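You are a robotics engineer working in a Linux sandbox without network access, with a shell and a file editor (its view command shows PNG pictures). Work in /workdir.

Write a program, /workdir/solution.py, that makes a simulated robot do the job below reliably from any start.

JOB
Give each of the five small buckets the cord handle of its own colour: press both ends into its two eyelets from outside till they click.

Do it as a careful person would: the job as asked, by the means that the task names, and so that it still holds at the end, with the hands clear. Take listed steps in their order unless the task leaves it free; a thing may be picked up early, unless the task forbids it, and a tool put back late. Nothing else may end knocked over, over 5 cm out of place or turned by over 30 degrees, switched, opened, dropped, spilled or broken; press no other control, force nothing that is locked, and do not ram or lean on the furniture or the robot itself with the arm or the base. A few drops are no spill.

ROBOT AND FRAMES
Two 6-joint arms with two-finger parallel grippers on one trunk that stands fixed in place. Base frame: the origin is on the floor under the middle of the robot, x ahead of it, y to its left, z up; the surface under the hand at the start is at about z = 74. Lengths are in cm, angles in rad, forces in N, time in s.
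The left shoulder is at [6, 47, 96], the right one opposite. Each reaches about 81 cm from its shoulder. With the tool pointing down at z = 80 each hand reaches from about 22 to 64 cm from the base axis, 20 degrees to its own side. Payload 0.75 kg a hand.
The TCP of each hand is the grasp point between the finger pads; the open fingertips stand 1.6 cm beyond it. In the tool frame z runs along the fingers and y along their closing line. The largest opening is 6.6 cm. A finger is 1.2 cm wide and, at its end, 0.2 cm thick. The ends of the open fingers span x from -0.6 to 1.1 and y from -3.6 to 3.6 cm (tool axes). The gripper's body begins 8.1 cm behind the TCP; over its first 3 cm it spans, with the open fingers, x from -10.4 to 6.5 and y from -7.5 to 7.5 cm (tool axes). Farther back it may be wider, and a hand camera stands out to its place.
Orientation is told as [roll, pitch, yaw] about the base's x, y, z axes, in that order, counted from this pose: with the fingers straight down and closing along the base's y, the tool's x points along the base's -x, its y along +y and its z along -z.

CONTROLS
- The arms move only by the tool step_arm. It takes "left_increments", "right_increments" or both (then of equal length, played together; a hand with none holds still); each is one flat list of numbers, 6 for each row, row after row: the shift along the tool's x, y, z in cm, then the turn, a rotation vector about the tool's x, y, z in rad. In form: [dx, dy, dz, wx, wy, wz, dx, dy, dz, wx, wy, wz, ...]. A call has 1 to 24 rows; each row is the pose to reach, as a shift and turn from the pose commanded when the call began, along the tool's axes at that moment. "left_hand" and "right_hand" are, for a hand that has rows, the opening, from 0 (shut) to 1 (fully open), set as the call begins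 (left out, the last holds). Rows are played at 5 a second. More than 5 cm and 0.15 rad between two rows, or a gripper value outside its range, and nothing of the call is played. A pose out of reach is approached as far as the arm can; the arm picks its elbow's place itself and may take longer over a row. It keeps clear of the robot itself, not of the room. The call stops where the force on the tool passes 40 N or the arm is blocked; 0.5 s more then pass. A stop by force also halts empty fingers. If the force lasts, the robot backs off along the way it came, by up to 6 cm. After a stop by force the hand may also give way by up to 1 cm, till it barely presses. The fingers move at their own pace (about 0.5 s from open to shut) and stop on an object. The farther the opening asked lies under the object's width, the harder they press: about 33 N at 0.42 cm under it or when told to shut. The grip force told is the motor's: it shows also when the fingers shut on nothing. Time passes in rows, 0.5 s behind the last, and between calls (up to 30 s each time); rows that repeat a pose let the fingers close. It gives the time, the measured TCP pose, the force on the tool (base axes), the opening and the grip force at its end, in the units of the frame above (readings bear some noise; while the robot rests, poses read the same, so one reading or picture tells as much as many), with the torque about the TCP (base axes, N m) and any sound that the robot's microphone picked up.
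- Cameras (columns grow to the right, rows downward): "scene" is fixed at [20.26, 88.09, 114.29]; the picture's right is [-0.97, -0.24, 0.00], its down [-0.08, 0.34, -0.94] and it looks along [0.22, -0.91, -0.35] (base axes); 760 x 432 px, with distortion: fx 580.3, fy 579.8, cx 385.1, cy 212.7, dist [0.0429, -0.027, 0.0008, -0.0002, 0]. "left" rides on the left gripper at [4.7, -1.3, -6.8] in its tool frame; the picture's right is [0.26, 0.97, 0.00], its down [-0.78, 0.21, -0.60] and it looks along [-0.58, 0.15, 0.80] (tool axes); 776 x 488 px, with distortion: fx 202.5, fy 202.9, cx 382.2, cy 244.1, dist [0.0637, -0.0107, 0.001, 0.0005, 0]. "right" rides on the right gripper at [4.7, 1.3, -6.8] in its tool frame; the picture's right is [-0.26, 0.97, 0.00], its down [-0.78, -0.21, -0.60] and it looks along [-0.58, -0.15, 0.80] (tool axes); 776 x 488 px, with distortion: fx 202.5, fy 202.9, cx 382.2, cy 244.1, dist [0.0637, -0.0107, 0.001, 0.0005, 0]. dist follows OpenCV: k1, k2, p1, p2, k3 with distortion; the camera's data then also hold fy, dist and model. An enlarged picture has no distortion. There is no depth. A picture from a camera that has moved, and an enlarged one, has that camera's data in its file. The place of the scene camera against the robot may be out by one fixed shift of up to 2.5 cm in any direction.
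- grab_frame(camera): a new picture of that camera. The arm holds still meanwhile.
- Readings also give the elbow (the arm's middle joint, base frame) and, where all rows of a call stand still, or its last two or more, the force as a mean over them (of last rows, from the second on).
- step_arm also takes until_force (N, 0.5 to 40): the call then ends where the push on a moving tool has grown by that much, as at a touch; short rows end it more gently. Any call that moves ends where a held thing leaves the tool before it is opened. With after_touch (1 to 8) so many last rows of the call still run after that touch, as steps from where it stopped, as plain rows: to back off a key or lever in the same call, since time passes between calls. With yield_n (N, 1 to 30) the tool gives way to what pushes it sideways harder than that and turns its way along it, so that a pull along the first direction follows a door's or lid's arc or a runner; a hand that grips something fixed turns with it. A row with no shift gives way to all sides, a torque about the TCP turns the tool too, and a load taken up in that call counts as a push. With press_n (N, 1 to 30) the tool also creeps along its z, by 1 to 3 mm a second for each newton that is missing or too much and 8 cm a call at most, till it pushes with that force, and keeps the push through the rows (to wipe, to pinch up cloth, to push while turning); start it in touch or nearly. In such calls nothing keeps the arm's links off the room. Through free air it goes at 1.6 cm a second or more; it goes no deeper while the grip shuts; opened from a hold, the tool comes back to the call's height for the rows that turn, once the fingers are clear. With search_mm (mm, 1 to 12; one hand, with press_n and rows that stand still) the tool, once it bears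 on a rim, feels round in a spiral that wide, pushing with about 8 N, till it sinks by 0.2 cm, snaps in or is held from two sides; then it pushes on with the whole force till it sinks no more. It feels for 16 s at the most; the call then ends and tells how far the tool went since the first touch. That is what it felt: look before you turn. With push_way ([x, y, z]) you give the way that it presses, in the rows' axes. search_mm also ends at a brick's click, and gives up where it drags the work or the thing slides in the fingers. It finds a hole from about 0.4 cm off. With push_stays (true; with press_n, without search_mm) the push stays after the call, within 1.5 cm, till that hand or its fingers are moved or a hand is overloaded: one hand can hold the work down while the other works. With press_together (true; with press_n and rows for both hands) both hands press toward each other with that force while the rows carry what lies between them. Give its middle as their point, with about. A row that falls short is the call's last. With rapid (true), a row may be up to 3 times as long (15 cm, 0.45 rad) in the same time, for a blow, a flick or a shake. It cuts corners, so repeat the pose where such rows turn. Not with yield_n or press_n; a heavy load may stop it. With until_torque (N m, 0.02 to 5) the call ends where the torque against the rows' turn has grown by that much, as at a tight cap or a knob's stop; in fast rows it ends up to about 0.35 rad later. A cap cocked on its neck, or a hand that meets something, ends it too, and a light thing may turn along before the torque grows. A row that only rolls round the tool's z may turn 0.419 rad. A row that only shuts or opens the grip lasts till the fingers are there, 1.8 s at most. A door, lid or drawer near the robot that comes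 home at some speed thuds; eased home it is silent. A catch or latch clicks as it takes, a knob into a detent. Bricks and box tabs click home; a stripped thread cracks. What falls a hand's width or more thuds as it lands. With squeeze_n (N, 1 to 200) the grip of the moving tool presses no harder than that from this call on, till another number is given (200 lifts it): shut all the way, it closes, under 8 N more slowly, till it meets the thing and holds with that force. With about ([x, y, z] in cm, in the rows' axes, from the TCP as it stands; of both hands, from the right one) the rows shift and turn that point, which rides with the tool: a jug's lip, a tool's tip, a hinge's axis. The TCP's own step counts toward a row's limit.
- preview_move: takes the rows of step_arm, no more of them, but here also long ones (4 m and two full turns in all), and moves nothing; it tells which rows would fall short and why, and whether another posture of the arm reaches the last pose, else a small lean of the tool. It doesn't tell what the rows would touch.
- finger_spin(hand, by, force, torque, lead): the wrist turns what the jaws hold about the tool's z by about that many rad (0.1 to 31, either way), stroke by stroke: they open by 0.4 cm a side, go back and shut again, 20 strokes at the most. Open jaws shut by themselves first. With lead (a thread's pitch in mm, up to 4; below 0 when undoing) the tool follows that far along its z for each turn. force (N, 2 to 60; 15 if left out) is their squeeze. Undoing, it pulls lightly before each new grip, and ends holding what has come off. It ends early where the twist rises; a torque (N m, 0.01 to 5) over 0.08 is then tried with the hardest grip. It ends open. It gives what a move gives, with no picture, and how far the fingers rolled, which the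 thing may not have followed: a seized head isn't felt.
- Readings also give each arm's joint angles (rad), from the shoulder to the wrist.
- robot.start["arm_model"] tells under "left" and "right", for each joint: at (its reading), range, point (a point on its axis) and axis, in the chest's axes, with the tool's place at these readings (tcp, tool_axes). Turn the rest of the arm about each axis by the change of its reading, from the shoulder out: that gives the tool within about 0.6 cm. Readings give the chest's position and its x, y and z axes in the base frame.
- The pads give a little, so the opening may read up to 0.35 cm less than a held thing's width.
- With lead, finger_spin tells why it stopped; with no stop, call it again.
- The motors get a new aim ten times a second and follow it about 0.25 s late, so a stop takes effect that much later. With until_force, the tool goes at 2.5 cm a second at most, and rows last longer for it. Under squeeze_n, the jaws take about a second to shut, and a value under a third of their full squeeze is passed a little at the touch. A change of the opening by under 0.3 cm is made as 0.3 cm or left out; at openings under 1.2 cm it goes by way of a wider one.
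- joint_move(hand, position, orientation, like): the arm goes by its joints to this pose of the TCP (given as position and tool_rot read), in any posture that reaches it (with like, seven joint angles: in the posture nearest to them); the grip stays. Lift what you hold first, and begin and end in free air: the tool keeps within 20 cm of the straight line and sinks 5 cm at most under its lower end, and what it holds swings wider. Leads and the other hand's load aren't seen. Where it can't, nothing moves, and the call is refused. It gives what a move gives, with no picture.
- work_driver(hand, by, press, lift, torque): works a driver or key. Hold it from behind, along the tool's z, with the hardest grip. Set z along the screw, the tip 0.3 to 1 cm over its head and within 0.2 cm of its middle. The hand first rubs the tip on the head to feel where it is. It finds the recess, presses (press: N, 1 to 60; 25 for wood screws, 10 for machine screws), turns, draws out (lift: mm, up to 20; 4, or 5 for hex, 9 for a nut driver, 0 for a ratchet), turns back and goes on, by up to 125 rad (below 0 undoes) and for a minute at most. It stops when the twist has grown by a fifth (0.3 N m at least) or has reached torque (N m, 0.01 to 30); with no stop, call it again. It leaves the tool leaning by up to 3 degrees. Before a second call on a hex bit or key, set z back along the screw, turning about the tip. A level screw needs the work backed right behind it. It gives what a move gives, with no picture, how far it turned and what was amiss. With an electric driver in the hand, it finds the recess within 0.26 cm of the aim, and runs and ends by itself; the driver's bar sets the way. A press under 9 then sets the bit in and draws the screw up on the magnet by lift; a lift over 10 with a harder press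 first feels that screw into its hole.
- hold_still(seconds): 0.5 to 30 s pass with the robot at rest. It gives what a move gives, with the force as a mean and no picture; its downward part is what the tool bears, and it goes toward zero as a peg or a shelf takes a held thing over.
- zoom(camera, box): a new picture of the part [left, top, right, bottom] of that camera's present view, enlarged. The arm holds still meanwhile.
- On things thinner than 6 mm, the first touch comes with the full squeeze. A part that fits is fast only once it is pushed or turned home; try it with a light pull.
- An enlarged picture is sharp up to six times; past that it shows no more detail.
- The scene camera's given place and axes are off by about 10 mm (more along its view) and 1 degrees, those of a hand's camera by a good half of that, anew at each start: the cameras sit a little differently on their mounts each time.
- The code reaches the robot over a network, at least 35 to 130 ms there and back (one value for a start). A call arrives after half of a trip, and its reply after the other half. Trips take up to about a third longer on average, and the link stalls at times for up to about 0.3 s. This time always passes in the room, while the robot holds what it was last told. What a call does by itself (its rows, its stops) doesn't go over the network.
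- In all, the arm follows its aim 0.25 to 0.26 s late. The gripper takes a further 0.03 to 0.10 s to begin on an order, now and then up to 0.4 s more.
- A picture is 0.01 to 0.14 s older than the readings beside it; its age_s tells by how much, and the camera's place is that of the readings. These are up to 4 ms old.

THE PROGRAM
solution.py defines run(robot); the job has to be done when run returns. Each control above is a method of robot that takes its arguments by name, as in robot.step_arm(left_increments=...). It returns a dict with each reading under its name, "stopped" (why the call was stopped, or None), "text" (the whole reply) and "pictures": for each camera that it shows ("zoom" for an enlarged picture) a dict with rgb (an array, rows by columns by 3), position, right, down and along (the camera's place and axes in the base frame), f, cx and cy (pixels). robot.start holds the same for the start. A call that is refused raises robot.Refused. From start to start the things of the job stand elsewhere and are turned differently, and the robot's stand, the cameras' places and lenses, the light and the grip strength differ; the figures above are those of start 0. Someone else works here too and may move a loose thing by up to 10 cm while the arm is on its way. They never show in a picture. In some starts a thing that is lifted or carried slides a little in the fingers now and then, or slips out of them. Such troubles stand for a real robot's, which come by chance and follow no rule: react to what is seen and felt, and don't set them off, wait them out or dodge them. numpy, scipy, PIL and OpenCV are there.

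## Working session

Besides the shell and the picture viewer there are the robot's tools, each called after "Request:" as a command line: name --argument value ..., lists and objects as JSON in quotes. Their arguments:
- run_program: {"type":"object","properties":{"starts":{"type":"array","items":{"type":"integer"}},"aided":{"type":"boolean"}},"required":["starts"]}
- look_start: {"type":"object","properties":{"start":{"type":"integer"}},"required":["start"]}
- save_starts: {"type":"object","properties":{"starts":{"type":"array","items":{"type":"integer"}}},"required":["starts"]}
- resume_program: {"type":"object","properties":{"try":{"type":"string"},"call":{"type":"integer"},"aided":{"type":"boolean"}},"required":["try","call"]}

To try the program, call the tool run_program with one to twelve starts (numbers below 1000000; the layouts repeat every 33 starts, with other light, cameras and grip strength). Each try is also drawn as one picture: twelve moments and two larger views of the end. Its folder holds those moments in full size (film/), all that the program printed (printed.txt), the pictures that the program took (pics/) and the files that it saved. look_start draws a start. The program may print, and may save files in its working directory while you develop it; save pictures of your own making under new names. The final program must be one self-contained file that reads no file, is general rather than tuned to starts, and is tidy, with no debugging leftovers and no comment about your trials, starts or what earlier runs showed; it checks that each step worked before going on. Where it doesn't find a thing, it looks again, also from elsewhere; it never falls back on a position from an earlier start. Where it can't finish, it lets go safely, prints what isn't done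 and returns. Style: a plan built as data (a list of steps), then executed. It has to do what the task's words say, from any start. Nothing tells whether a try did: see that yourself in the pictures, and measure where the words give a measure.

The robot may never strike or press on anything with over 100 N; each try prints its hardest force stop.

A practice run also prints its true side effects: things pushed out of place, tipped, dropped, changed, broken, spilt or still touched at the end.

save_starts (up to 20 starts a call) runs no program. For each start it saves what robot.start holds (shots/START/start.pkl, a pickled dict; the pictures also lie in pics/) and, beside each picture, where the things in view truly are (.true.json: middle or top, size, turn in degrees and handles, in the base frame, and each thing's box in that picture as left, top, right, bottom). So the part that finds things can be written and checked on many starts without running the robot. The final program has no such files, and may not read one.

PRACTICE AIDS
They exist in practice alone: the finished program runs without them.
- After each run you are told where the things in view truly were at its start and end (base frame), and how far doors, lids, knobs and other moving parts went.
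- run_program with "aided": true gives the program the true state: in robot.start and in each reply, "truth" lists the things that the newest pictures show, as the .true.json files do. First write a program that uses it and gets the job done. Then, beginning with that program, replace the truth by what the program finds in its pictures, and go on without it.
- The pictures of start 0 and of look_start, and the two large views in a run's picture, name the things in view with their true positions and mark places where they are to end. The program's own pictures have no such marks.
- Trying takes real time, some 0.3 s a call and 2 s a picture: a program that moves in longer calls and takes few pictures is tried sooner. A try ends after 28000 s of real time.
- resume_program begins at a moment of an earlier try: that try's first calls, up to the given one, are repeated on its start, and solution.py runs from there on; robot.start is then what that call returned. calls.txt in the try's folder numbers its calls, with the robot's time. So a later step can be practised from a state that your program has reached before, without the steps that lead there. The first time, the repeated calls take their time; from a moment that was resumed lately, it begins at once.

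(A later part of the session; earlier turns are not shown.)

```bash
cd /workdir; cat src/a_head.py src/b_arm.py
```

```text
from functools import cached_property
from itertools import product

import cv2
import numpy as np
from scipy import ndimage
from scipy.cluster.hierarchy import fcluster, linkage
from scipy.optimize import least_squares, linear_sum_assignment
from scipy.spatial.distance import cdist
from scipy.spatial.transform import Rotation

UP = np.array([0.0, 0.0, 1.0])
FINGERS_DOWN = np.diag([-1.0, 1.0, -1.0])


def unit(v):
    v = np.asarray(v, float)
    return v / np.maximum(np.linalg.norm(v, axis=-1, keepdims=True), 1e-9)


def turn(rotvec):
    return cv2.Rodrigues(np.asarray(rotvec, float))[0]


def turn_of(matrix):
    return Rotation.from_matrix(matrix).as_rotvec()


def wrap(angle):
    return (angle + np.pi) % (2 * np.pi) - np.pi


def heading(angle):
    return np.array([np.cos(angle), np.sin(angle), 0.0])


def bearing(v):
    return float(np.arctan2(v[1], v[0]))


def facing(yaw, pitch=0.0, roll=0.0):
    """Tool axes with the camera looking along yaw; pitch swings the fingertips that way."""
    return turn([0, 0, yaw]) @ turn([roll, 0, 0]) @ turn([0, -pitch, 0]) @ FINGERS_DOWN



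CLEAR_Z, HANGING_Z = 93.0, 121.0
PARKED = (30, 42, 102), 0.0, 0.0, 0.0
WAITING = (35, 38, 125), np.pi / 2, -0.2, -0.8


class Trouble(Exception):
    """A step did not work out."""


class Arm:
    """One arm with its hand camera. Poses are true ones: the readings, corrected by `bias`."""

    JOINTS = [0, 1, 3, 4, 5, 6]
    WITHOUT_SHOULDER, WITHOUT_WRIST = [1, 0, 1, 1, 1, 1], [1, 1, 1, 0, 0, 0]
    WIDE = 6.6
    GIVE = np.array([6.6, 3.0, 2.8, 12.8, 6.1, 15.0]) / 1e5
    SAG = np.array([0.0, 3.6, 1.1, 10.0, 6.5, 0.0]) / 1e4

    def __init__(self, rig, side):
        self.rig, self.side = rig, side
        self.sign = 1 if side == "left" else -1
        model = rig.reading["arm_model"][side]
        at, points = np.array(model["at"])[self.JOINTS], np.array(model["point"])[self.JOINTS]
        links = np.diff(np.vstack([points[[1, 2, 4]], model["tcp"]]), axis=0)
        self.limits = np.array(model["range"])[self.JOINTS]
        self.shoulder = points[1] + rig.reading["chest position"]
        self.lengths = np.linalg.norm(links, axis=1)
        self.crook = np.arctan2(links[0] @ heading(-self.sign * at[0]), links[0, 2]) - at[1]
        self.limits[[2, 4], 0] = self.crook + 0.2, 0.15
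        self.bias = np.zeros(6)
        self.lag, self.trim = np.zeros((2, 6)), np.zeros(6)
        self.aim = self.chain(self.joints + self.lead(self.joints, 0) * [0, 0.8, 0, 0, 0, 0])[:2]
        picture, (place, rot) = rig.reading["pictures"][side], self.told
        self.mount = (rot.T @ (picture["position"] - place),
                      turn(turn_of(rot.T @ np.array([picture[name] for name in ("right", "down", "along")]).T)))
        self.lens = View(picture, *self.mount)
        self.wood, self.plug, self.load, self.other = None, None, None, None

    def read(self, name):
        return np.array(self.rig.reading[f"{self.side}_{name}"], float)

    @property
    def width(self):
        return float(self.read("grip_width"))

    @property
    def told(self):
        return self.read("position"), Rotation.from_euler("xyz", self.read("tool_rot")).as_matrix() @ FINGERS_DOWN

    @property
    def joints(self):
        coarse = self.read("joint angles")[self.JOINTS]
        fine = self.inverse(*self.told)
        return coarse if fine is None else fine

    @property
    def pose(self):
        return self.pose_at(self.joints)

    def pose_at(self, joints):
        return self.chain(joints + self.bias)[:2]

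    def chain(self, joints):
        """Place and axes of the tool, and a point on each joint's axis with that axis."""
        spin = -self.sign * UP
        waist = turn(spin * joints[0])
        forearm = waist @ turn([0, joints[1] + joints[2], 0]) @ turn(spin * joints[3])
        rot = forearm @ turn([0, joints[4], 0]) @ turn(spin * joints[5])
        elbow = self.shoulder + waist @ turn([0, joints[1] + self.crook, 0])[:, 2] * self.lengths[0]
        wrist = elbow + forearm[:, 2] * self.lengths[1]
        return (wrist + rot[:, 2] * self.lengths[2], rot, np.array([self.shoulder, self.shoulder, elbow, wrist, wrist, wrist]),
                np.array([spin, waist[:, 1], waist[:, 1], forearm @ spin, forearm[:, 1], rot @ spin]))

    def inverse(self, place, rot):
        upper, lower, hand = self.lengths
        wrist = place - hand * rot[:, 2] - self.shoulder
        span = np.linalg.norm(wrist)
        if not 12 < span < upper + lower:
            return None
        slope = np.arccos(wrist[2] / span)
        first = slope - np.arccos((upper ** 2 + span ** 2 - lower ** 2) / (2 * upper * span)) - self.crook
        second = slope + np.arccos((lower ** 2 + span ** 2 - upper ** 2) / (2 * lower * span))
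        rest = turn([0, -second, 0]) @ turn([0, 0, -bearing(wrist)]) @ rot
        return np.array([-self.sign * bearing(wrist), first, second - first, -self.sign * bearing(rest[:, 2]),
                         np.arccos(np.clip(rest[2, 2], -1, 1)), -self.sign * np.arctan2(rest[2, 1], -rest[2, 0])])

    def posture(self, place, rot):
        """The joint readings that bring the tool to a pose, or None where it is out of reach."""
        joints = self.inverse(np.asarray(place, float), rot)
        return joints - self.bias if joints is not None and self.allows(joints - self.bias) else None

    def allows(self, joints):
        return joints is not None and ((joints > self.limits[:, 0] + 0.04) & (joints < self.limits[:, 1] - 0.04)).all()

    def strain(self, place, rot):
        """How ill a pose suits fine work: the arm stretched out, the wrist straight or a joint near its end."""
        joints = self.posture(place, rot)
        if joints is None:
            return np.inf
        return float(np.sum(np.maximum([(1.25 - joints[2]) / 0.22, (0.65 - joints[4]) / 0.13, (abs(joints[5]) - 2.5) / 0.15], 0) ** 2))

    def jacobian(self, joints, point):
        place, rot, points, axes = self.chain(joints + self.bias)
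        return np.vstack([np.cross(axes, place + rot @ point - points).T, axes.T])

    def shifted(self, joints, point, shift, using):
        """Joint readings that shift a point of the tool by means of some joints, turning it as little as these can."""
        for _ in range(12):
            jac = self.jacobian(joints, point) * using
            joints = joints + np.linalg.solve(jac.T @ jac + 0.1 * np.eye(6), jac[:3].T @ shift / 12)
        return joints

    def lead(self, joints, sense):
        """How far the order must lie ahead of each joint, for its load and its friction; sense is the way it turns, -1 to 1."""
        levers = self.jacobian(joints, [0, 0, -12])[2]
        friction = np.array([3, 2 - 0.4 * levers[1], 8, 2, 4.5, 3]) / 1000
        return self.SAG * levers + self.lag[0] + (friction + self.lag[1]) * sense

    def route(self, order, count):
        """Poses on the way to some joint angles: a straight line where the arm can follow one, the tool turning as the joints would."""
        start = self.inverse(*self.aim)
        start = self.joints if start is None else start
        parts = np.arange(1, count + 1) / count
        arc = [self.chain(start + part * (order - start))[:2] for part in parts]
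        for part in (0.2, 0.4, 0.6, 0.8):
            between = start + part * (order - start)
            joints = self.inverse(self.aim[0] + part * (arc[-1][0] - self.aim[0]), self.chain(between)[1])
            if not self.allows(joints) or np.abs(joints - between).max() > 0.8:
                return arc
        return [(self.aim[0] + part * (arc[-1][0] - self.aim[0]), rot) for part, (_, rot) in zip(parts, arc)]

    def rows_needed(self, order, pace):
        poses = [self.aim] + self.route(order, 12)
        steps = [max(np.linalg.norm(b[0] - a[0]) / pace, np.linalg.norm(turn_of(a[1].T @ b[1])) / 0.13) for a, b in zip(poses, poses[1:])]
        return max(1, int(np.ceil(12 * max(steps))))

    def go(self, place, rot, opening=None, **options):
        self.rig.go({self: (place, rot)}, opening, **options)

    def raised(self, level):
        """Joint readings with the hand straight above its place, keeping its turn where the arm can."""
        place, rot = self.pose
        goal = self.posture([*place[:2], level], rot)
        if goal is None or goal[2] < 0.6:
            return self.shifted(self.joints, np.zeros(3), (level - place[2]) * UP, self.WITHOUT_WRIST)
        return goal

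    def rise(self, level, **options):
        if self.pose[0][2] < level - 1:
            self.rig.drive({self: self.raised(level)}, **options)

    def travel(self, place, rot, opening=None):
        """Goes to a pose by a way that passes over the buckets."""
        self.rise(CLEAR_Z)
        if place[2] < CLEAR_Z - 1:
            self.go([*place[:2], CLEAR_Z], rot, opening)
        self.go(place, rot, opening)

    def park(self):
        place, rot = self.mirrored(WAITING if self.plug else PARKED)
        if np.linalg.norm(self.pose[0] - place) > 3:
            self.rise(HANGING_Z if self.plug else CLEAR_Z, pace=2.5)
            self.go(place, rot, None if self.plug else self.WIDE, pace=3.0 if self.plug else 4.0)

    def mirrored(self, pose):
        """This arm's version of a pose that is given as the left hand's place, yaw, pitch and roll."""
        place, yaw, pitch, roll = pose
        return np.array(place, float) * [1, self.sign, 1], facing(yaw * self.sign, pitch, roll * self.sign)

    def grip(self, opening):
        self.rig.play({self: [self.aim] * 4}, opening)

    def at(self, point):
        place, rot = self.pose
        return place + rot @ point

    def view(self, picture, joints=None):
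        return self.view_from(picture, *(self.pose if joints is None else self.pose_at(joints)))

    def view_from(self, picture, place, rot):
        view = View(picture, place + rot @ self.mount[0], rot @ self.mount[1], self.wood)
        for side in (-1, 1):
            view.hide(place + (FINGER_HULL + [0, self.width / 2, 0]) * [1, side, 1] @ rot.T)
        return view

    def picture(self):
        return self.rig.robot.grab_frame(camera=self.side)["pictures"][self.side]

    def enlarged(self, point, span):
        """An enlarged picture that is about `span` cm high at a point."""
        place, rot = self.pose
        self.lens.place, self.lens.axes = place + rot @ self.mount[0], rot @ self.mount[1]
        depth, size = max((point - self.lens.place) @ self.lens.axes[:, 2], 3.0), self.lens.size
        half = np.clip(span * self.lens.focal[0] / depth / size[1], 1 / 5.5, 0.9) * size / 2
        middle = np.clip(self.lens.pixels(point), half, size - half)
        box = [int(round(v)) for v in np.r_[middle - half, middle + half]]
        return self.rig.robot.zoom(camera=self.side, box=box)["pictures"]["zoom"]

    def peer(self, point, span):
        return self.view(self.enlarged(point, span))


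class Rig:
    """Both arms. Its moves take a dict from arm to goal, and play the arms together."""

    def __init__(self, robot):
        self.robot, self.reading, self.heard = robot, robot.start, ""
        self.arms = self.left, self.right = Arm(self, "left"), Arm(self, "right")
        self.left.other, self.right.other = self.right, self.left

    def free_arms(self):
        return [arm for arm in self.arms if not arm.plug]

    def holders(self):
        return [arm for arm in self.arms if arm.plug]

    def take(self, reply):
        self.reading = reply
        self.heard += " " + str(reply.get("heard") or "")
        if reply.get("heard"): note("HEARD", reply["heard"])

    def wait(self, seconds):
        self.take(self.robot.hold_still(seconds=seconds))

    def play(self, routes, opening=None):
        for first in range(0, max(len(poses) for poses in routes.values()), 24):
            orders = {}
            for arm, poses in routes.items():
                place, rot = arm.aim
                rows = [np.r_[rot.T @ (p - place), turn_of(rot.T @ r)] for p, r in poses[first:first + 24]]
                orders[f"{arm.side}_increments"] = np.ravel(rows).tolist()
                if opening is not None:
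                    orders[f"{arm.side}_hand"] = opening / arm.WIDE
            self.take(self.robot.step_arm(**orders))
            for arm, poses in routes.items():
                arm.aim = poses[first:first + 24][-1]
            if self.reading["stopped"]:
                for arm in self.arms:
                    arm.aim = arm.told
                raise Trouble(f"a move was stopped: {self.reading['stopped']}")
            if "out of reach" in self.reading["text"]: note("REACH", [l for l in self.reading["text"].split("\n") if "out of reach" in l])

    def drive(self, goals, opening=None, pace=4.0, least=3):
        """Goes to the given joint readings, leading each joint by the lag that it has shown."""
        senses = {arm: np.tanh((goal - arm.joints) / 0.003) for arm, goal in goals.items()}
        orders = {arm: goal + arm.lead(goal, senses[arm]) for arm, goal in goals.items()}
        count = max(least, *(arm.rows_needed(order, pace) for arm, order in orders.items()))
        self.play({arm: arm.route(order, count) for arm, order in orders.items()}, opening)
        for arm, goal in goals.items():
            arm.trim = np.zeros(6)
            if np.linalg.norm(arm.read("contact_force")) < 8:
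                arm.lag += 0.06 * np.clip(goal - arm.joints, -0.008, 0.008) * [np.abs(senses[arm]), senses[arm]]
            note("  to", arm.side, arm.pose_at(goal)[0].round(1), "err", (arm.pose[0] - arm.pose_at(goal)[0]).round(2), "F", arm.read("contact_force"), "w", arm.width)

    def go(self, poses, opening=None, **options):
        goals = {arm: arm.posture(*pose) for arm, pose in poses.items()}
        for arm, goal in goals.items():
            if goal is None:
                raise Trouble(f"the {arm.side} hand cannot reach {np.round(poses[arm][0], 1)}")
        self.drive(goals, opening, **options)

    def ease(self, orders, rows=3):
        """A small move. The wrists roll slightly to and fro meanwhile, which makes the joints follow closely."""
        routes = {}
        for arm, order in orders.items():
            start = arm.inverse(*arm.aim)
            poses = [arm.chain(start + min(1, row / rows) * (order - start))[:2] for row in range(1, rows + 3)]
            routes[arm] = [(place, rot @ turn([0, 0, 0.03 * (-1) ** row])) for row, (place, rot) in enumerate(poses[:-1])] + poses[-1:]
        self.play(routes)

    def nudge(self, targets, rows=3):
        """Brings a point of each tool to a near place, sparing the shoulder, whose friction is the largest."""
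        goals = {arm: arm.shifted(arm.joints, point, place - arm.at(point), arm.WITHOUT_SHOULDER) for arm, (point, place) in targets.items()}
        self.ease({arm: goal + arm.trim + arm.lead(goal, 0.45 * np.tanh((goal - arm.joints) / 0.003)) for arm, goal in goals.items()}, rows)
        for arm, goal in goals.items():
            arm.trim += 0.7 * np.clip(goal - arm.joints, -0.012, 0.012)
            note("  to", arm.side, "nudge err", (arm.at(targets[arm][0]) - targets[arm][1]).round(2), "F", arm.read("contact_force"), "trim", (1000 * arm.trim).round())
```

```bash
cd /workdir; cat src/c_view.py src/d_see.py
```

```text
class View:
    """A picture and the camera that took it."""

    def __init__(self, picture, place, axes, wood=None):
        self.rgb = np.asarray(picture["rgb"], np.float32)
        self.place, self.axes, self.wood = place, axes, wood
        self.focal = np.array([picture["f"], picture.get("fy", picture["f"])], float)
        self.middle = np.array([picture["cx"], picture["cy"]], float) - 0.5
        self.dist = np.array(picture.get("dist", np.zeros(5)), float)
        self.size = np.array(self.rgb.shape[1::-1])
        self.hidden = np.zeros(self.rgb.shape[:2], np.float32)

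    @cached_property
    def smooth(self):
        return blur(self.rgb, 0.7)

    @cached_property
    def white(self):
        return np.sqrt(np.minimum.reduce(cv2.split(self.smooth)))

    def match(self, colour):
        return likeness(self.smooth, self.wood, colour)

    def pixels(self, points):
        local = (np.asarray(points, float) - self.place) @ self.axes
        flat = local[..., :2] / np.maximum(local[..., 2:], 1e-3)
        if self.dist.any():
            k1, k2, p1, p2, _ = self.dist
            x, y = flat[..., 0], flat[..., 1]
            r2 = np.minimum(x * x + y * y, 5.0)
            gain = 1 + k1 * r2 + k2 * r2 * r2 + 2 * (p1 * np.clip(y, -3, 3) + p2 * np.clip(x, -3, 3))
            flat = np.stack([x * gain + p2 * r2, y * gain + p1 * r2], -1)
        return flat * self.focal + self.middle

    def hide(self, corners):
        """Marks the pixels behind a convex body."""
        parts = np.linspace(0, 1, 9)[:, None, None, None]
        points = (corners * parts + corners[:, None] * (1 - parts)).reshape(-1, 3)
        points = points[unit(points - self.place) @ self.axes[:, 2] > 0.15]
        if len(points):
            cv2.fillConvexPoly(self.hidden, cv2.convexHull(self.pixels(points).round().astype(np.int32)), 1)

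    def shows(self, pixels, border=2):
        return ((pixels > border) & (pixels < self.size - 1 - border)).all(-1)

    def clear(self, pixels):
        return self.shows(pixels) & (sample(self.hidden, pixels) < 0.01)


def sample(image, pixels):
    """Interpolated values of an image at an array of pixel places."""
    flat = np.clip(pixels, -1e4, 1e4).reshape(-1, 2).astype(np.float32)
    padded = np.resize(flat, (-(-len(flat) // 1024), 1024, 2))
    values = cv2.remap(image, padded, None, cv2.INTER_LINEAR, borderMode=cv2.BORDER_REPLICATE)
    return values.reshape((-1,) + image.shape[2:])[:len(flat)].reshape(pixels.shape[:-1] + image.shape[2:])


def blur(image, sigma):
    return cv2.GaussianBlur(image.astype(np.float32), (0, 0), sigma)


def across(tangents):
    return unit(np.stack([tangents[..., 1], -tangents[..., 0]], -1))


def nearest_edges(image, pixels, normals, reach):
    """Where the image falls off most steeply along each outward normal, and how steeply."""
    steps = np.arange(-reach - 1.0, reach + 1.01, 0.5)
    values = sample(image, pixels[:, None] + normals[:, None] * steps[:, None])
    fall = values[:, :-4] - values[:, 4:]
    if fall.ndim == 3:
        fall = np.linalg.norm(fall, axis=2)
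    steps = steps[2:-2]
    best = (fall * (1 - 0.4 * (steps / reach) ** 2)).argmax(1)
    strength = fall[np.arange(len(best)), best]
    peak = np.maximum(fall - 0.6 * strength[:, None], 1e-9) * (np.abs(steps - steps[best, None]) < 2.1)
    return pixels + normals * ((peak @ steps) / peak.sum(1))[:, None], strength


TABLE_Z = 74.0
RIM_HEIGHT, RIM_RADIUS, RIM_ROLL = 10.55, 6.06, 0.17
RIM_Z, FOOT_RADIUS = TABLE_Z + RIM_HEIGHT, 4.5
EYE_OUT, EYE_DROP, EYE_RADIUS, HOLE_RADIUS = 5.98, 1.32, 0.735, 0.28
PLUG_RADIUS, PIN_LENGTH = 0.63, 0.7
PLUG_BODY = [(0.0, 0.577), (-0.06, 0.627), (-1.4, 0.627), (-2.0, 0.34)]
PLUG_BARB = [(0.7, 0.098), (0.43, 0.225)]
TINTS = {"green": (-0.7, 0.35), "yellow": (0.0, 0.8), "orange": (0.5, 0.4), "purple": (0.17, -0.95), "black": (-0.15, -0.33)}
GREY = np.array(TINTS["black"])
FINGER_EDGE = np.array([[1.03, 1.32, -1.0], [0.505, 0.16, 1.6], [0.505, -0.005, 1.6], [-0.5, -0.005, 1.6], [-1.41, 0.247, -1.0]])
FINGER_HULL = np.array([[0.56, -0.04, 1.66], [-0.56, -0.04, 1.66], [0.56, 0.25, 1.66], [1.7, 2.6, -3.0], [1.9, 4.0, -3.2], [2.1, 5.2, -4.4],
                        [2.4, 7.5, -6.5], [2.4, 0.88, -7.5], [-3.3, 0.75, -6.3], [-3.3, 1.1, -10.0], [-3.3, 7.5, -10.0]])


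def finger_outline(view, width):
    """Pixels and outward normals along the edges of both open fingers; the view is in tool axes."""
    points, tangents = [], []
    for side in (-1, 1):
        corners = (FINGER_EDGE + [0, width / 2, 0]) * [1, side, 1]
        for a, b, count in zip(corners, corners[1:], (12, 1, 5, 12)):
            points.append(a + np.outer((np.arange(count) + 0.5) / count, b - a))
            tangents.append(np.tile(side * unit(a - b), (count, 1)))
    points, tangents = np.vstack(points), np.vstack(tangents)
    pixels = view.pixels(points)
    return points, pixels, across(view.pixels(points + 0.01 * tangents) - pixels)


def fit_mount(pictures, place, axes, width):
    """The camera's true seat on the hand, from the fingers in some pictures of one field of view."""
    view = View(pictures[0], place, axes)
    images = [blur(picture["rgb"], 0.6) for picture in pictures]
    dark = -np.sqrt(np.mean([2 * image.max(2) - image.min(2) for image in images], 0) + 10)
    scale = view.focal[0] / 200
    points, _, normals = finger_outline(view, width)
    shifts = np.mgrid[-1.8:1.8:0.12, -1.8:1.8:0.12, -1.8:1.8:0.12].reshape(3, -1).T
    pixels, soft = view.pixels(points - shifts[:, None]), blur(dark, scale)
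    score = np.minimum(sample(soft, pixels - 2 * scale * normals) - sample(soft, pixels + 2 * scale * normals), 3)
    guess = np.r_[shifts[score.mean(1).argmax()], 0, 0, 0]

    def outline(x):
        view.place, view.axes = place + x[:3], turn(x[3:]) @ axes
        return finger_outline(view, width)[1:]

    for reach in (5 * scale, 3 * scale, 2):
        pixels, normals = outline(guess)
        edges = nearest_edges(dark, pixels, normals, reach)[0] + 0.4 * normals
        fit = least_squares(lambda x: np.r_[3 * ((outline(x)[0] - edges) * normals).sum(1), x[:3], 200 * x[3:]], guess, loss="soft_l1")
        guess = fit.x
    return place + guess[:3], turn(guess[3:]) @ axes


def tint(rgb):
    """Colour without brightness: log ratios of red to green and of green to blue."""
    logs = np.log(np.asarray(rgb, np.float32) + 12)
    return logs[..., :2] - logs[..., 1:]


def plan_grid(low, high, step, level):
    x, y = np.meshgrid(np.arange(low[0], high[0], step), np.arange(low[1], high[1], step), indexing="ij")
    return np.stack([x, y, np.full_like(x, level)], -1)


def circle(centre, radius, count=48):
    angles = np.arange(count) * 2 * np.pi / count
    outward = np.stack([np.cos(angles), np.sin(angles), 0 * angles], -1)
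    return centre + radius * outward, outward


def find_rims(view, low=(20, -65), high=(75, 65)):
    """Middles of the white bucket mouths in a view from above, best first."""
    step = 0.2
    grid = plan_grid(np.array(low) - 7, np.array(high) + 7, step, TABLE_Z + RIM_HEIGHT)
    pixels = view.pixels(grid)
    seen = view.clear(pixels) & (unit(view.place - grid)[..., 2] > 0.3)
    white = blur(sample(view.white, pixels), 1.0)
    grey = np.linalg.norm(tint(sample(view.rgb, pixels)) - view.wood - GREY, axis=-1) < 0.19
    slope = np.stack(np.gradient(white), -1) * ndimage.binary_erosion(seen, iterations=2)[..., None]
    slope *= ndimage.binary_dilation(grey, iterations=3)[..., None]
    steep = np.linalg.norm(slope, axis=-1)
    radii = RIM_RADIUS * np.array([0.88, 0.94, 1.0, 1.06, 1.12])
    votes = np.zeros((len(radii),) + white.shape, np.float32)
    for outward in circle(0, 1, 36)[1][:, :2]:
        fall = -slope @ outward
        edge = cv2.dilate((np.clip(fall / 0.25, 0, 1) * (fall > 0.9 * steep)).astype(np.float32), np.ones((3, 3)))
        for layer, radius in zip(votes, radii):
            layer += np.roll(edge, tuple(np.round(-outward * radius / step).astype(int)), (0, 1)) / 36
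    inside = cv2.blur((grey & seen).astype(np.float32), (35, 35))
    best = blur(votes.max(0), 0.7) * (inside > 0.55)
    found = []
    while best.max() > 0.5:
        cell = np.unravel_index(best.argmax(), best.shape)
        found.append((grid[cell], radii[votes[:, cell[0], cell[1]].argmax()]))
        best[np.linalg.norm(grid - grid[cell], axis=-1) < 9] = 0
    return found


def rim_outline(view, centre, rot, count=48):
    """Pixels and outward normals along the outside of a bucket's rolled rim."""
    ring, outward = circle(0, RIM_RADIUS - RIM_ROLL, count)
    points, tangents = centre + ring @ rot.T, np.cross(UP, outward) @ rot.T
    sideways = unit(np.cross(tangents, view.place - points))
    pixels = view.pixels(points + RIM_ROLL * sideways)
    return pixels, across(pixels - view.pixels(points + RIM_ROLL * sideways + 0.01 * tangents))


def fit_rim(view, centre, radius=RIM_RADIUS):
    """Middle and upward axis of a bucket's rim, and the share of its outline that was found."""
    start = view.place + (centre - view.place) * RIM_RADIUS / radius
    guess = np.zeros(5)
    scale = view.focal[0] / np.linalg.norm(start - view.place)

    def outline(x):
        return rim_outline(view, start + x[:3], turn([x[3], x[4], 0]))

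    for reach in (0.7 * scale, 0.4 * scale, 0.25 * scale):
        pixels, normals = outline(guess)
        edges, strength = nearest_edges(view.white, pixels, normals, max(2, round(reach)))
        edges -= 0.3 * normals
        good = view.clear(edges + 2 * normals) & view.clear(edges - 2 * normals) & (strength > 0.6)
        fit = least_squares(lambda x: np.r_[2 * ((outline(x)[0] - edges) * normals).sum(1)[good], x[:3] * 0.5, x[3:] * 10],
                            guess, loss="cauchy" if reach < 0.5 * scale else "soft_l1")
        guess = fit.x
    return start + guess[:3], turn([guess[3], guess[4], 0])[:, 2], np.sum(np.abs(fit.fun[:-5]) < 2) / len(edges)


def likeness(rgb, wood, colour):
    """How much each pixel looks like a thing of this colour, from 0 to 1."""
    (u, v), (a, b) = np.moveaxis(tint(rgb) - np.float32(wood), -1, 0), TINTS[colour]
    along = (a * u + b * v) / (a * a + b * b)
    cosine = along * np.sqrt((a * a + b * b) / (u * u + v * v + 1e-9))
    score = np.clip((along - 0.25) / 0.4, 0, 1) * np.clip((cosine - 0.82) / 0.1, 0, 1)
    if colour == "black":
        score *= np.clip((125 - rgb[..., 1]) / 30, 0, 1) * np.clip((1.9 - along) / 0.4, 0, 1)
    elif colour == "purple":
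        score *= np.clip((along - 0.42) / 0.15, 0, 1)
    return score


def wall_colours(view, centre):
    """The share of a bucket's wall that is seen in each of the colours."""
    outward = np.tile(circle(0, 1)[1], (5, 1))
    drop = np.repeat(np.arange(2.0, 7.0), 48)[:, None]
    points = centre + outward * (RIM_RADIUS - 0.2 - 0.13 * drop) - drop * UP
    pixels = view.pixels(points)
    seen = view.clear(pixels) & ((unit(view.place - points) * (outward - 0.13 * UP)).sum(1) > 0.15)
    return np.array([np.mean(likeness(sample(view.smooth, pixels), view.wood, colour) * seen) for colour in TINTS])


def lathe(profile, count=32):
    """Points on a round solid about the x axis; the profile lists (x, radius)."""
    angles = np.arange(count) * 2 * np.pi / count
    return np.vstack([np.stack([np.full(count, x), r * np.cos(angles), r * np.sin(angles)], 1) for x, r in profile])


def silhouette(view, place, rot, solid, count):
    """Evenly spread points of a convex solid that lie on its outline, and their outward normals in the picture."""
    pixels = view.pixels(place + solid @ rot.T)
    hull = cv2.convexHull(pixels.astype(np.float32), returnPoints=False)[:, 0]
    hull = np.r_[hull, hull[0]]
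    length = np.r_[0, np.cumsum(np.linalg.norm(np.diff(pixels[hull], axis=0), axis=1) + 1e-6)]
    marks = (np.arange(count) + 0.5) / count * length[-1]
    k = np.searchsorted(length, marks) - 1
    part = ((marks - length[k]) / (length[k + 1] - length[k]))[:, None]
    return solid[hull[k]] * (1 - part) + solid[hull[k + 1]] * part, across(pixels[hull[k + 1]] - pixels[hull[k]])


def axes_along(direction, up=UP):
    x = unit(direction)
    y = unit(np.cross(up, x))
    return np.stack([x, y, np.cross(x, y)], 1)


def fit_solid(view, place, rot, edges_of, reaches, slack):
    """Moves a round solid till its outline lies on the picture's edges.

    edges_of(place, rot, reach) gives model points, normals, edge pixels and which of them count. slack is the
    expected error along the solid's x, y, z and about its y and z. Returns place, axes and the number of edges that fit.
    """
    guess, fitting = np.zeros(5), 0

    def pose(x):
        return place + rot @ x[:3], rot @ turn([0, x[3], x[4]])

    for reach in reaches:
        points, normals, edges, good = edges_of(*pose(guess), reach)

        def misfit(x):
            p, r = pose(x)
            errors = ((view.pixels(p + points @ r.T) - edges) * normals).sum(1)[good] / max(0.8, reach / 5)
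            return np.r_[np.sign(errors) * np.sqrt(np.log1p(errors ** 2)), x / slack]

        fit = least_squares(misfit, guess, x_scale=slack, max_nfev=25)
        guess, fitting = fit.x, int(np.sum(np.abs(fit.fun[:-5]) < 1.3))
    return *pose(guess), fitting


def plug_score(view, match, places, rot):
    """How well a plug fits at each of these places of its front face; match is the likeness picture."""
    middle = places.mean(0)
    rim, normals = silhouette(view, middle, rot, lathe(PLUG_BODY), 20)
    centre = np.array([-0.9, 0, 0])
    body = np.vstack([centre + (rim - centre) * 0.75, centre + (rim[::2] - centre) * 0.35])
    beside = np.linalg.norm(rim[:, 1:], axis=1) > 0.45
    around = (rim + unit(rim - centre) * 0.3)[beside]
    cord = np.array([[-2.3, 0, 0], [-2.6, 0, 0], [-2.9, 0, -0.1]])
    ahead = np.array([[1.4, 0, 0], [1.7, 0, 0], [2.0, 0, -0.1]])

    def mean(points, unseen):
        pixels = view.pixels(places[:, None] + points @ rot.T)
        return np.where(view.clear(pixels), sample(match, pixels), unseen).mean(1)

    return mean(body, 0.4) - mean(around, 0.3) + 0.15 * (mean(cord, 0.5) - mean(ahead, 0.3) - 1)


def find_plugs(view, match, low, high, level=TABLE_Z + PLUG_RADIUS):
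    """Cord ends of one colour as (score, front face, axes), best first."""
    step = 0.1
    grid = plan_grid(low, high, step, level)
    pixels = view.pixels(grid)
    seen = view.clear(pixels) & (unit(view.place - grid)[..., 2] > 0.4)
    mask = ndimage.binary_closing((sample(match, pixels) > 0.45) & seen, iterations=2)
    depth = cv2.distanceTransform(mask.astype(np.uint8), cv2.DIST_L2, 5) * step
    depth *= ndimage.maximum_filter(depth, 21) < 1.3
    depth = blur(depth, 2)
    offsets = np.mgrid[-0.6:0.61:0.15, -0.3:0.31:0.15, 0:1].reshape(3, -1).T + [0.8, 0, 0]
    found = []
    while depth.max() > 0.33 and len(found) < 12:
        spot = grid[np.unravel_index(depth.argmax(), depth.shape)]
        depth[np.abs(grid - spot).max(-1) < 1.3] = 0
        options = []
        for yaw in np.arange(24) * np.pi / 12:
            rot = turn([0, 0, yaw])
            scores = plug_score(view, match, spot + offsets @ rot.T, rot)
            options.append((float(scores.max()), spot + rot @ offsets[scores.argmax()], rot))
        found.append(max(options, key=lambda option: option[0]))
    return sorted((f for f in found if f[0] > 0.45), key=lambda f: -f[0])


def fit_plug(view, colour, place, rot, slack=(0.6, 0.6, 0.6, 0.06, 0.3)):
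    """The exact pose of a plug in a close view."""
    match = blur(view.match(colour), 1.0)
    scale = view.focal[0] / np.linalg.norm(place - view.place)

    def edges_of(p, r, reach):
        body, body_normals = silhouette(view, p, r, lathe(PLUG_BODY), 48)
        barb, barb_normals = silhouette(view, p, r, lathe(PLUG_BARB), 16)
        outline = view.pixels(p + body @ r.T)
        free = (((view.pixels(p + barb @ r.T)[:, None] - outline) * body_normals).sum(2).max(1) > 0.06 * scale) & (barb[:, 0] > 0.44)
        points, normals = np.vstack([body, barb[free]]), np.vstack([body_normals, barb_normals[free]])
        edges, strength = nearest_edges(match if reach > 3.5 else view.smooth / 40, view.pixels(p + points @ r.T), normals, reach)
        return points, normals, edges, (strength > 0.2) & view.clear(edges + 2 * normals)

    return fit_solid(view, place, rot, edges_of, (max(4, round(0.25 * scale)), max(4, round(0.12 * scale)), 4, 3, 3), np.array(slack))


def eyelet_score(view, places, rots):
    """How much the picture looks like a white washer with a dark hole at each pose (x points out of the bucket)."""
    def ring(radius, count):
        pixels = view.pixels(places[:, None] + np.einsum("...ij,kj->...ki", rots, lathe([(0, radius)], count)))
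        return sample(view.white, pixels), view.clear(pixels)

    hole, hole_seen = ring(0.12, 16)
    (inner, _), (outer, seen) = ring(0.42, 16), ring(0.57, 16)
    wall, wall_seen = ring(0.88, 16)
    face = np.minimum(inner, outer)
    over_hole = np.clip((face - hole) / (0.35 * face + 0.5), -1, 1) * (seen & hole_seen)
    over_wall = np.clip((face - wall) / (0.3 * face + 0.5), -1, 1) * (seen & wall_seen)
    return 0.55 * over_hole.mean(1) + 0.45 * over_wall.mean(1)


def find_eyelet(view, centre, axis):
    """The best place for an eyelet on the side of a bucket that faces the camera: score, place, axes."""
    outward = circle(0, 1, 360)[1]
    outward = unit(outward - np.outer(outward @ axis, axis))
    places = centre + EYE_OUT * outward - EYE_DROP * axis
    shown = (unit(view.place - places) * outward).sum(1) > 0.2
    if not shown.any():
        return 0.0, None, None
    rots = np.stack([outward, np.cross(axis, outward), np.tile(axis, (360, 1))], 2)[shown]
    lifts = np.arange(-0.6, 0.61, 0.1)
    places, rots = (places[shown] + lifts[:, None, None] * axis).reshape(-1, 3), np.tile(rots, (len(lifts), 1, 1))
    scores = eyelet_score(view, places, rots)
    return float(scores.max()), places[scores.argmax()], rots[scores.argmax()]


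def fit_eyelet(view, place, rot, search=2.0, slack=(0.6, 0.6, 0.6, 0.1, 0.2)):
    """The exact pose of an eyelet that lies within `search` cm of a place, and the number of edges that fit."""
    sight = axes_along(place - view.place, view.axes[:, 1])
    span = np.arange(-search, search + 0.01, 0.08)
    places = place + np.stack(np.meshgrid([-slack[0], 0.0, slack[0]], span, span), -1).reshape(-1, 3) @ sight.T
    place = places[eyelet_score(view, places, rot).argmax()]
    white = view.white ** 2
    scale = view.focal[0] / np.linalg.norm(place - view.place)

    def edges_of(p, r, reach):
        rim, rim_normals = silhouette(view, p, r, lathe([(0, EYE_RADIUS)], 64), 48)
        hole, hole_normals = silhouette(view, p, r, lathe([(0.07, HOLE_RADIUS)]), 20)
        sharp = unit(rim @ r.T) @ unit(view.place - p) < 0.1
        points, normals = np.vstack([rim[sharp], hole]), np.vstack([rim_normals[sharp], -hole_normals])
        edges, strength = nearest_edges(white, view.pixels(p + points @ r.T), normals, reach)
        return points, normals, edges, (strength > 8) & view.clear(edges + 2 * normals) & view.clear(edges - 2 * normals)

    return fit_solid(view, place, rot, edges_of, (max(3, round(0.12 * scale)), max(3, round(0.06 * scale)), 3, 3), np.array(slack))


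def washer_around(view, place, rot):
    """Whether what shows of an eyelet beside a plug is centred on a place."""
    sideways, upward = np.meshgrid(np.arange(-1.3, 1.31, 0.05), np.arange(-0.35, 0.36, 0.05))
    offsets = np.stack([0 * upward, sideways, upward], -1).reshape(-1, 1, 3)
    inner, outer = (view.pixels(place + (offsets + lathe([ring], 48)) @ rot.T) for ring in ((0, 0.62), (-0.2, 0.9)))
    face, wall = sample(view.white, inner), sample(view.white, outer)
    scores = (np.clip((face - wall) / (0.25 * face + 0.5), -1, 1) * view.clear(inner) * view.clear(outer)).sum(1)
    best = offsets[scores.argmax(), 0]
    note("washer", best, scores.max())
    return bool(scores.max() > 3 and abs(best[1]) < 0.26)


def edge_field(view, sigma):
    """Direction and sureness of the colour edges, as the cosine and sine of twice their normal's angle."""
    down, right = np.gradient(blur(np.sqrt(view.rgb + 8), sigma), axis=(0, 1))
    xx, yy, xy = (right * right).sum(2), (down * down).sum(2), (right * down).sum(2)
    return (np.dstack([xx - yy, 2 * xy]) / (xx + yy + 3 * np.median(xx + yy) + 0.03 / sigma ** 2)[..., None]).astype(np.float32)


def fit_held(view, place, rot, slack):
    """Pose and score of the plug between the fingers, by an evolving crowd of guesses; the view is in tool axes."""
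    random = np.random.default_rng(0)
    slack = np.array(slack)

    def outline(guess):
        at, axes = place + guess[:3], rot @ turn([0, *guess[3:]])
        parts = [silhouette(view, at, axes, lathe(profile), count) for profile, count in ((PLUG_BODY, 44), (PLUG_BODY[-1:], 18), (PLUG_BARB, 14))]
        edge, barb = (view.pixels(at + parts[k][0] @ axes.T) for k in (0, 2))
        shown = ((barb[:, None] - edge) * parts[0][1]).sum(2).max(1) > 2
        points, normals = (np.vstack([body, back, pin[shown]]) for body, back, pin in zip(*parts))
        free = (np.abs(points[:, 1]) < 0.5) | ((at + points @ axes.T)[:, 0] > 0.5)
        return points[free], np.stack([normals[:, 0] ** 2 - normals[:, 1] ** 2, 2 * normals.prod(1)], 1)[free]

    def score(guesses, field, points, doubled):
        axes = rot @ Rotation.from_rotvec(guesses[:, 2:] * [0, 1, 1]).as_matrix()
        moved = place + guesses[:, None, :3] + points @ axes.transpose(0, 2, 1)
        return (sample(field, view.pixels(moved)) * doubled).sum(2).mean(1) - 0.012 * ((guesses / slack) ** 2).sum(1)

    crowd = np.vstack([np.zeros(5), random.normal(size=(4000, 5)) * slack * 1.3])
    for sigma, count in ((4.0, 300), (2.2, 200), (1.3, 60)):
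        model = edge_field(view, sigma), *outline(crowd[0])
        scores = score(crowd, *model)
        crowd, scores = crowd[np.argsort(-scores)[:count]], -np.sort(-scores)[:count]
        for _ in range(20):
            steps = (random.permutation(crowd) - random.permutation(crowd)) * random.random((count, 1)) ** 2
            trials = crowd + steps + random.normal(size=crowd.shape) * 0.002 * sigma
            results = score(trials, *model)
            crowd, scores = np.where((results > scores)[:, None], trials, crowd), np.maximum(results, scores)
        crowd = crowd[np.argsort(-scores)]
    return place + crowd[0, :3], rot @ turn([0, *crowd[0, 3:]]), float(scores.max())
```

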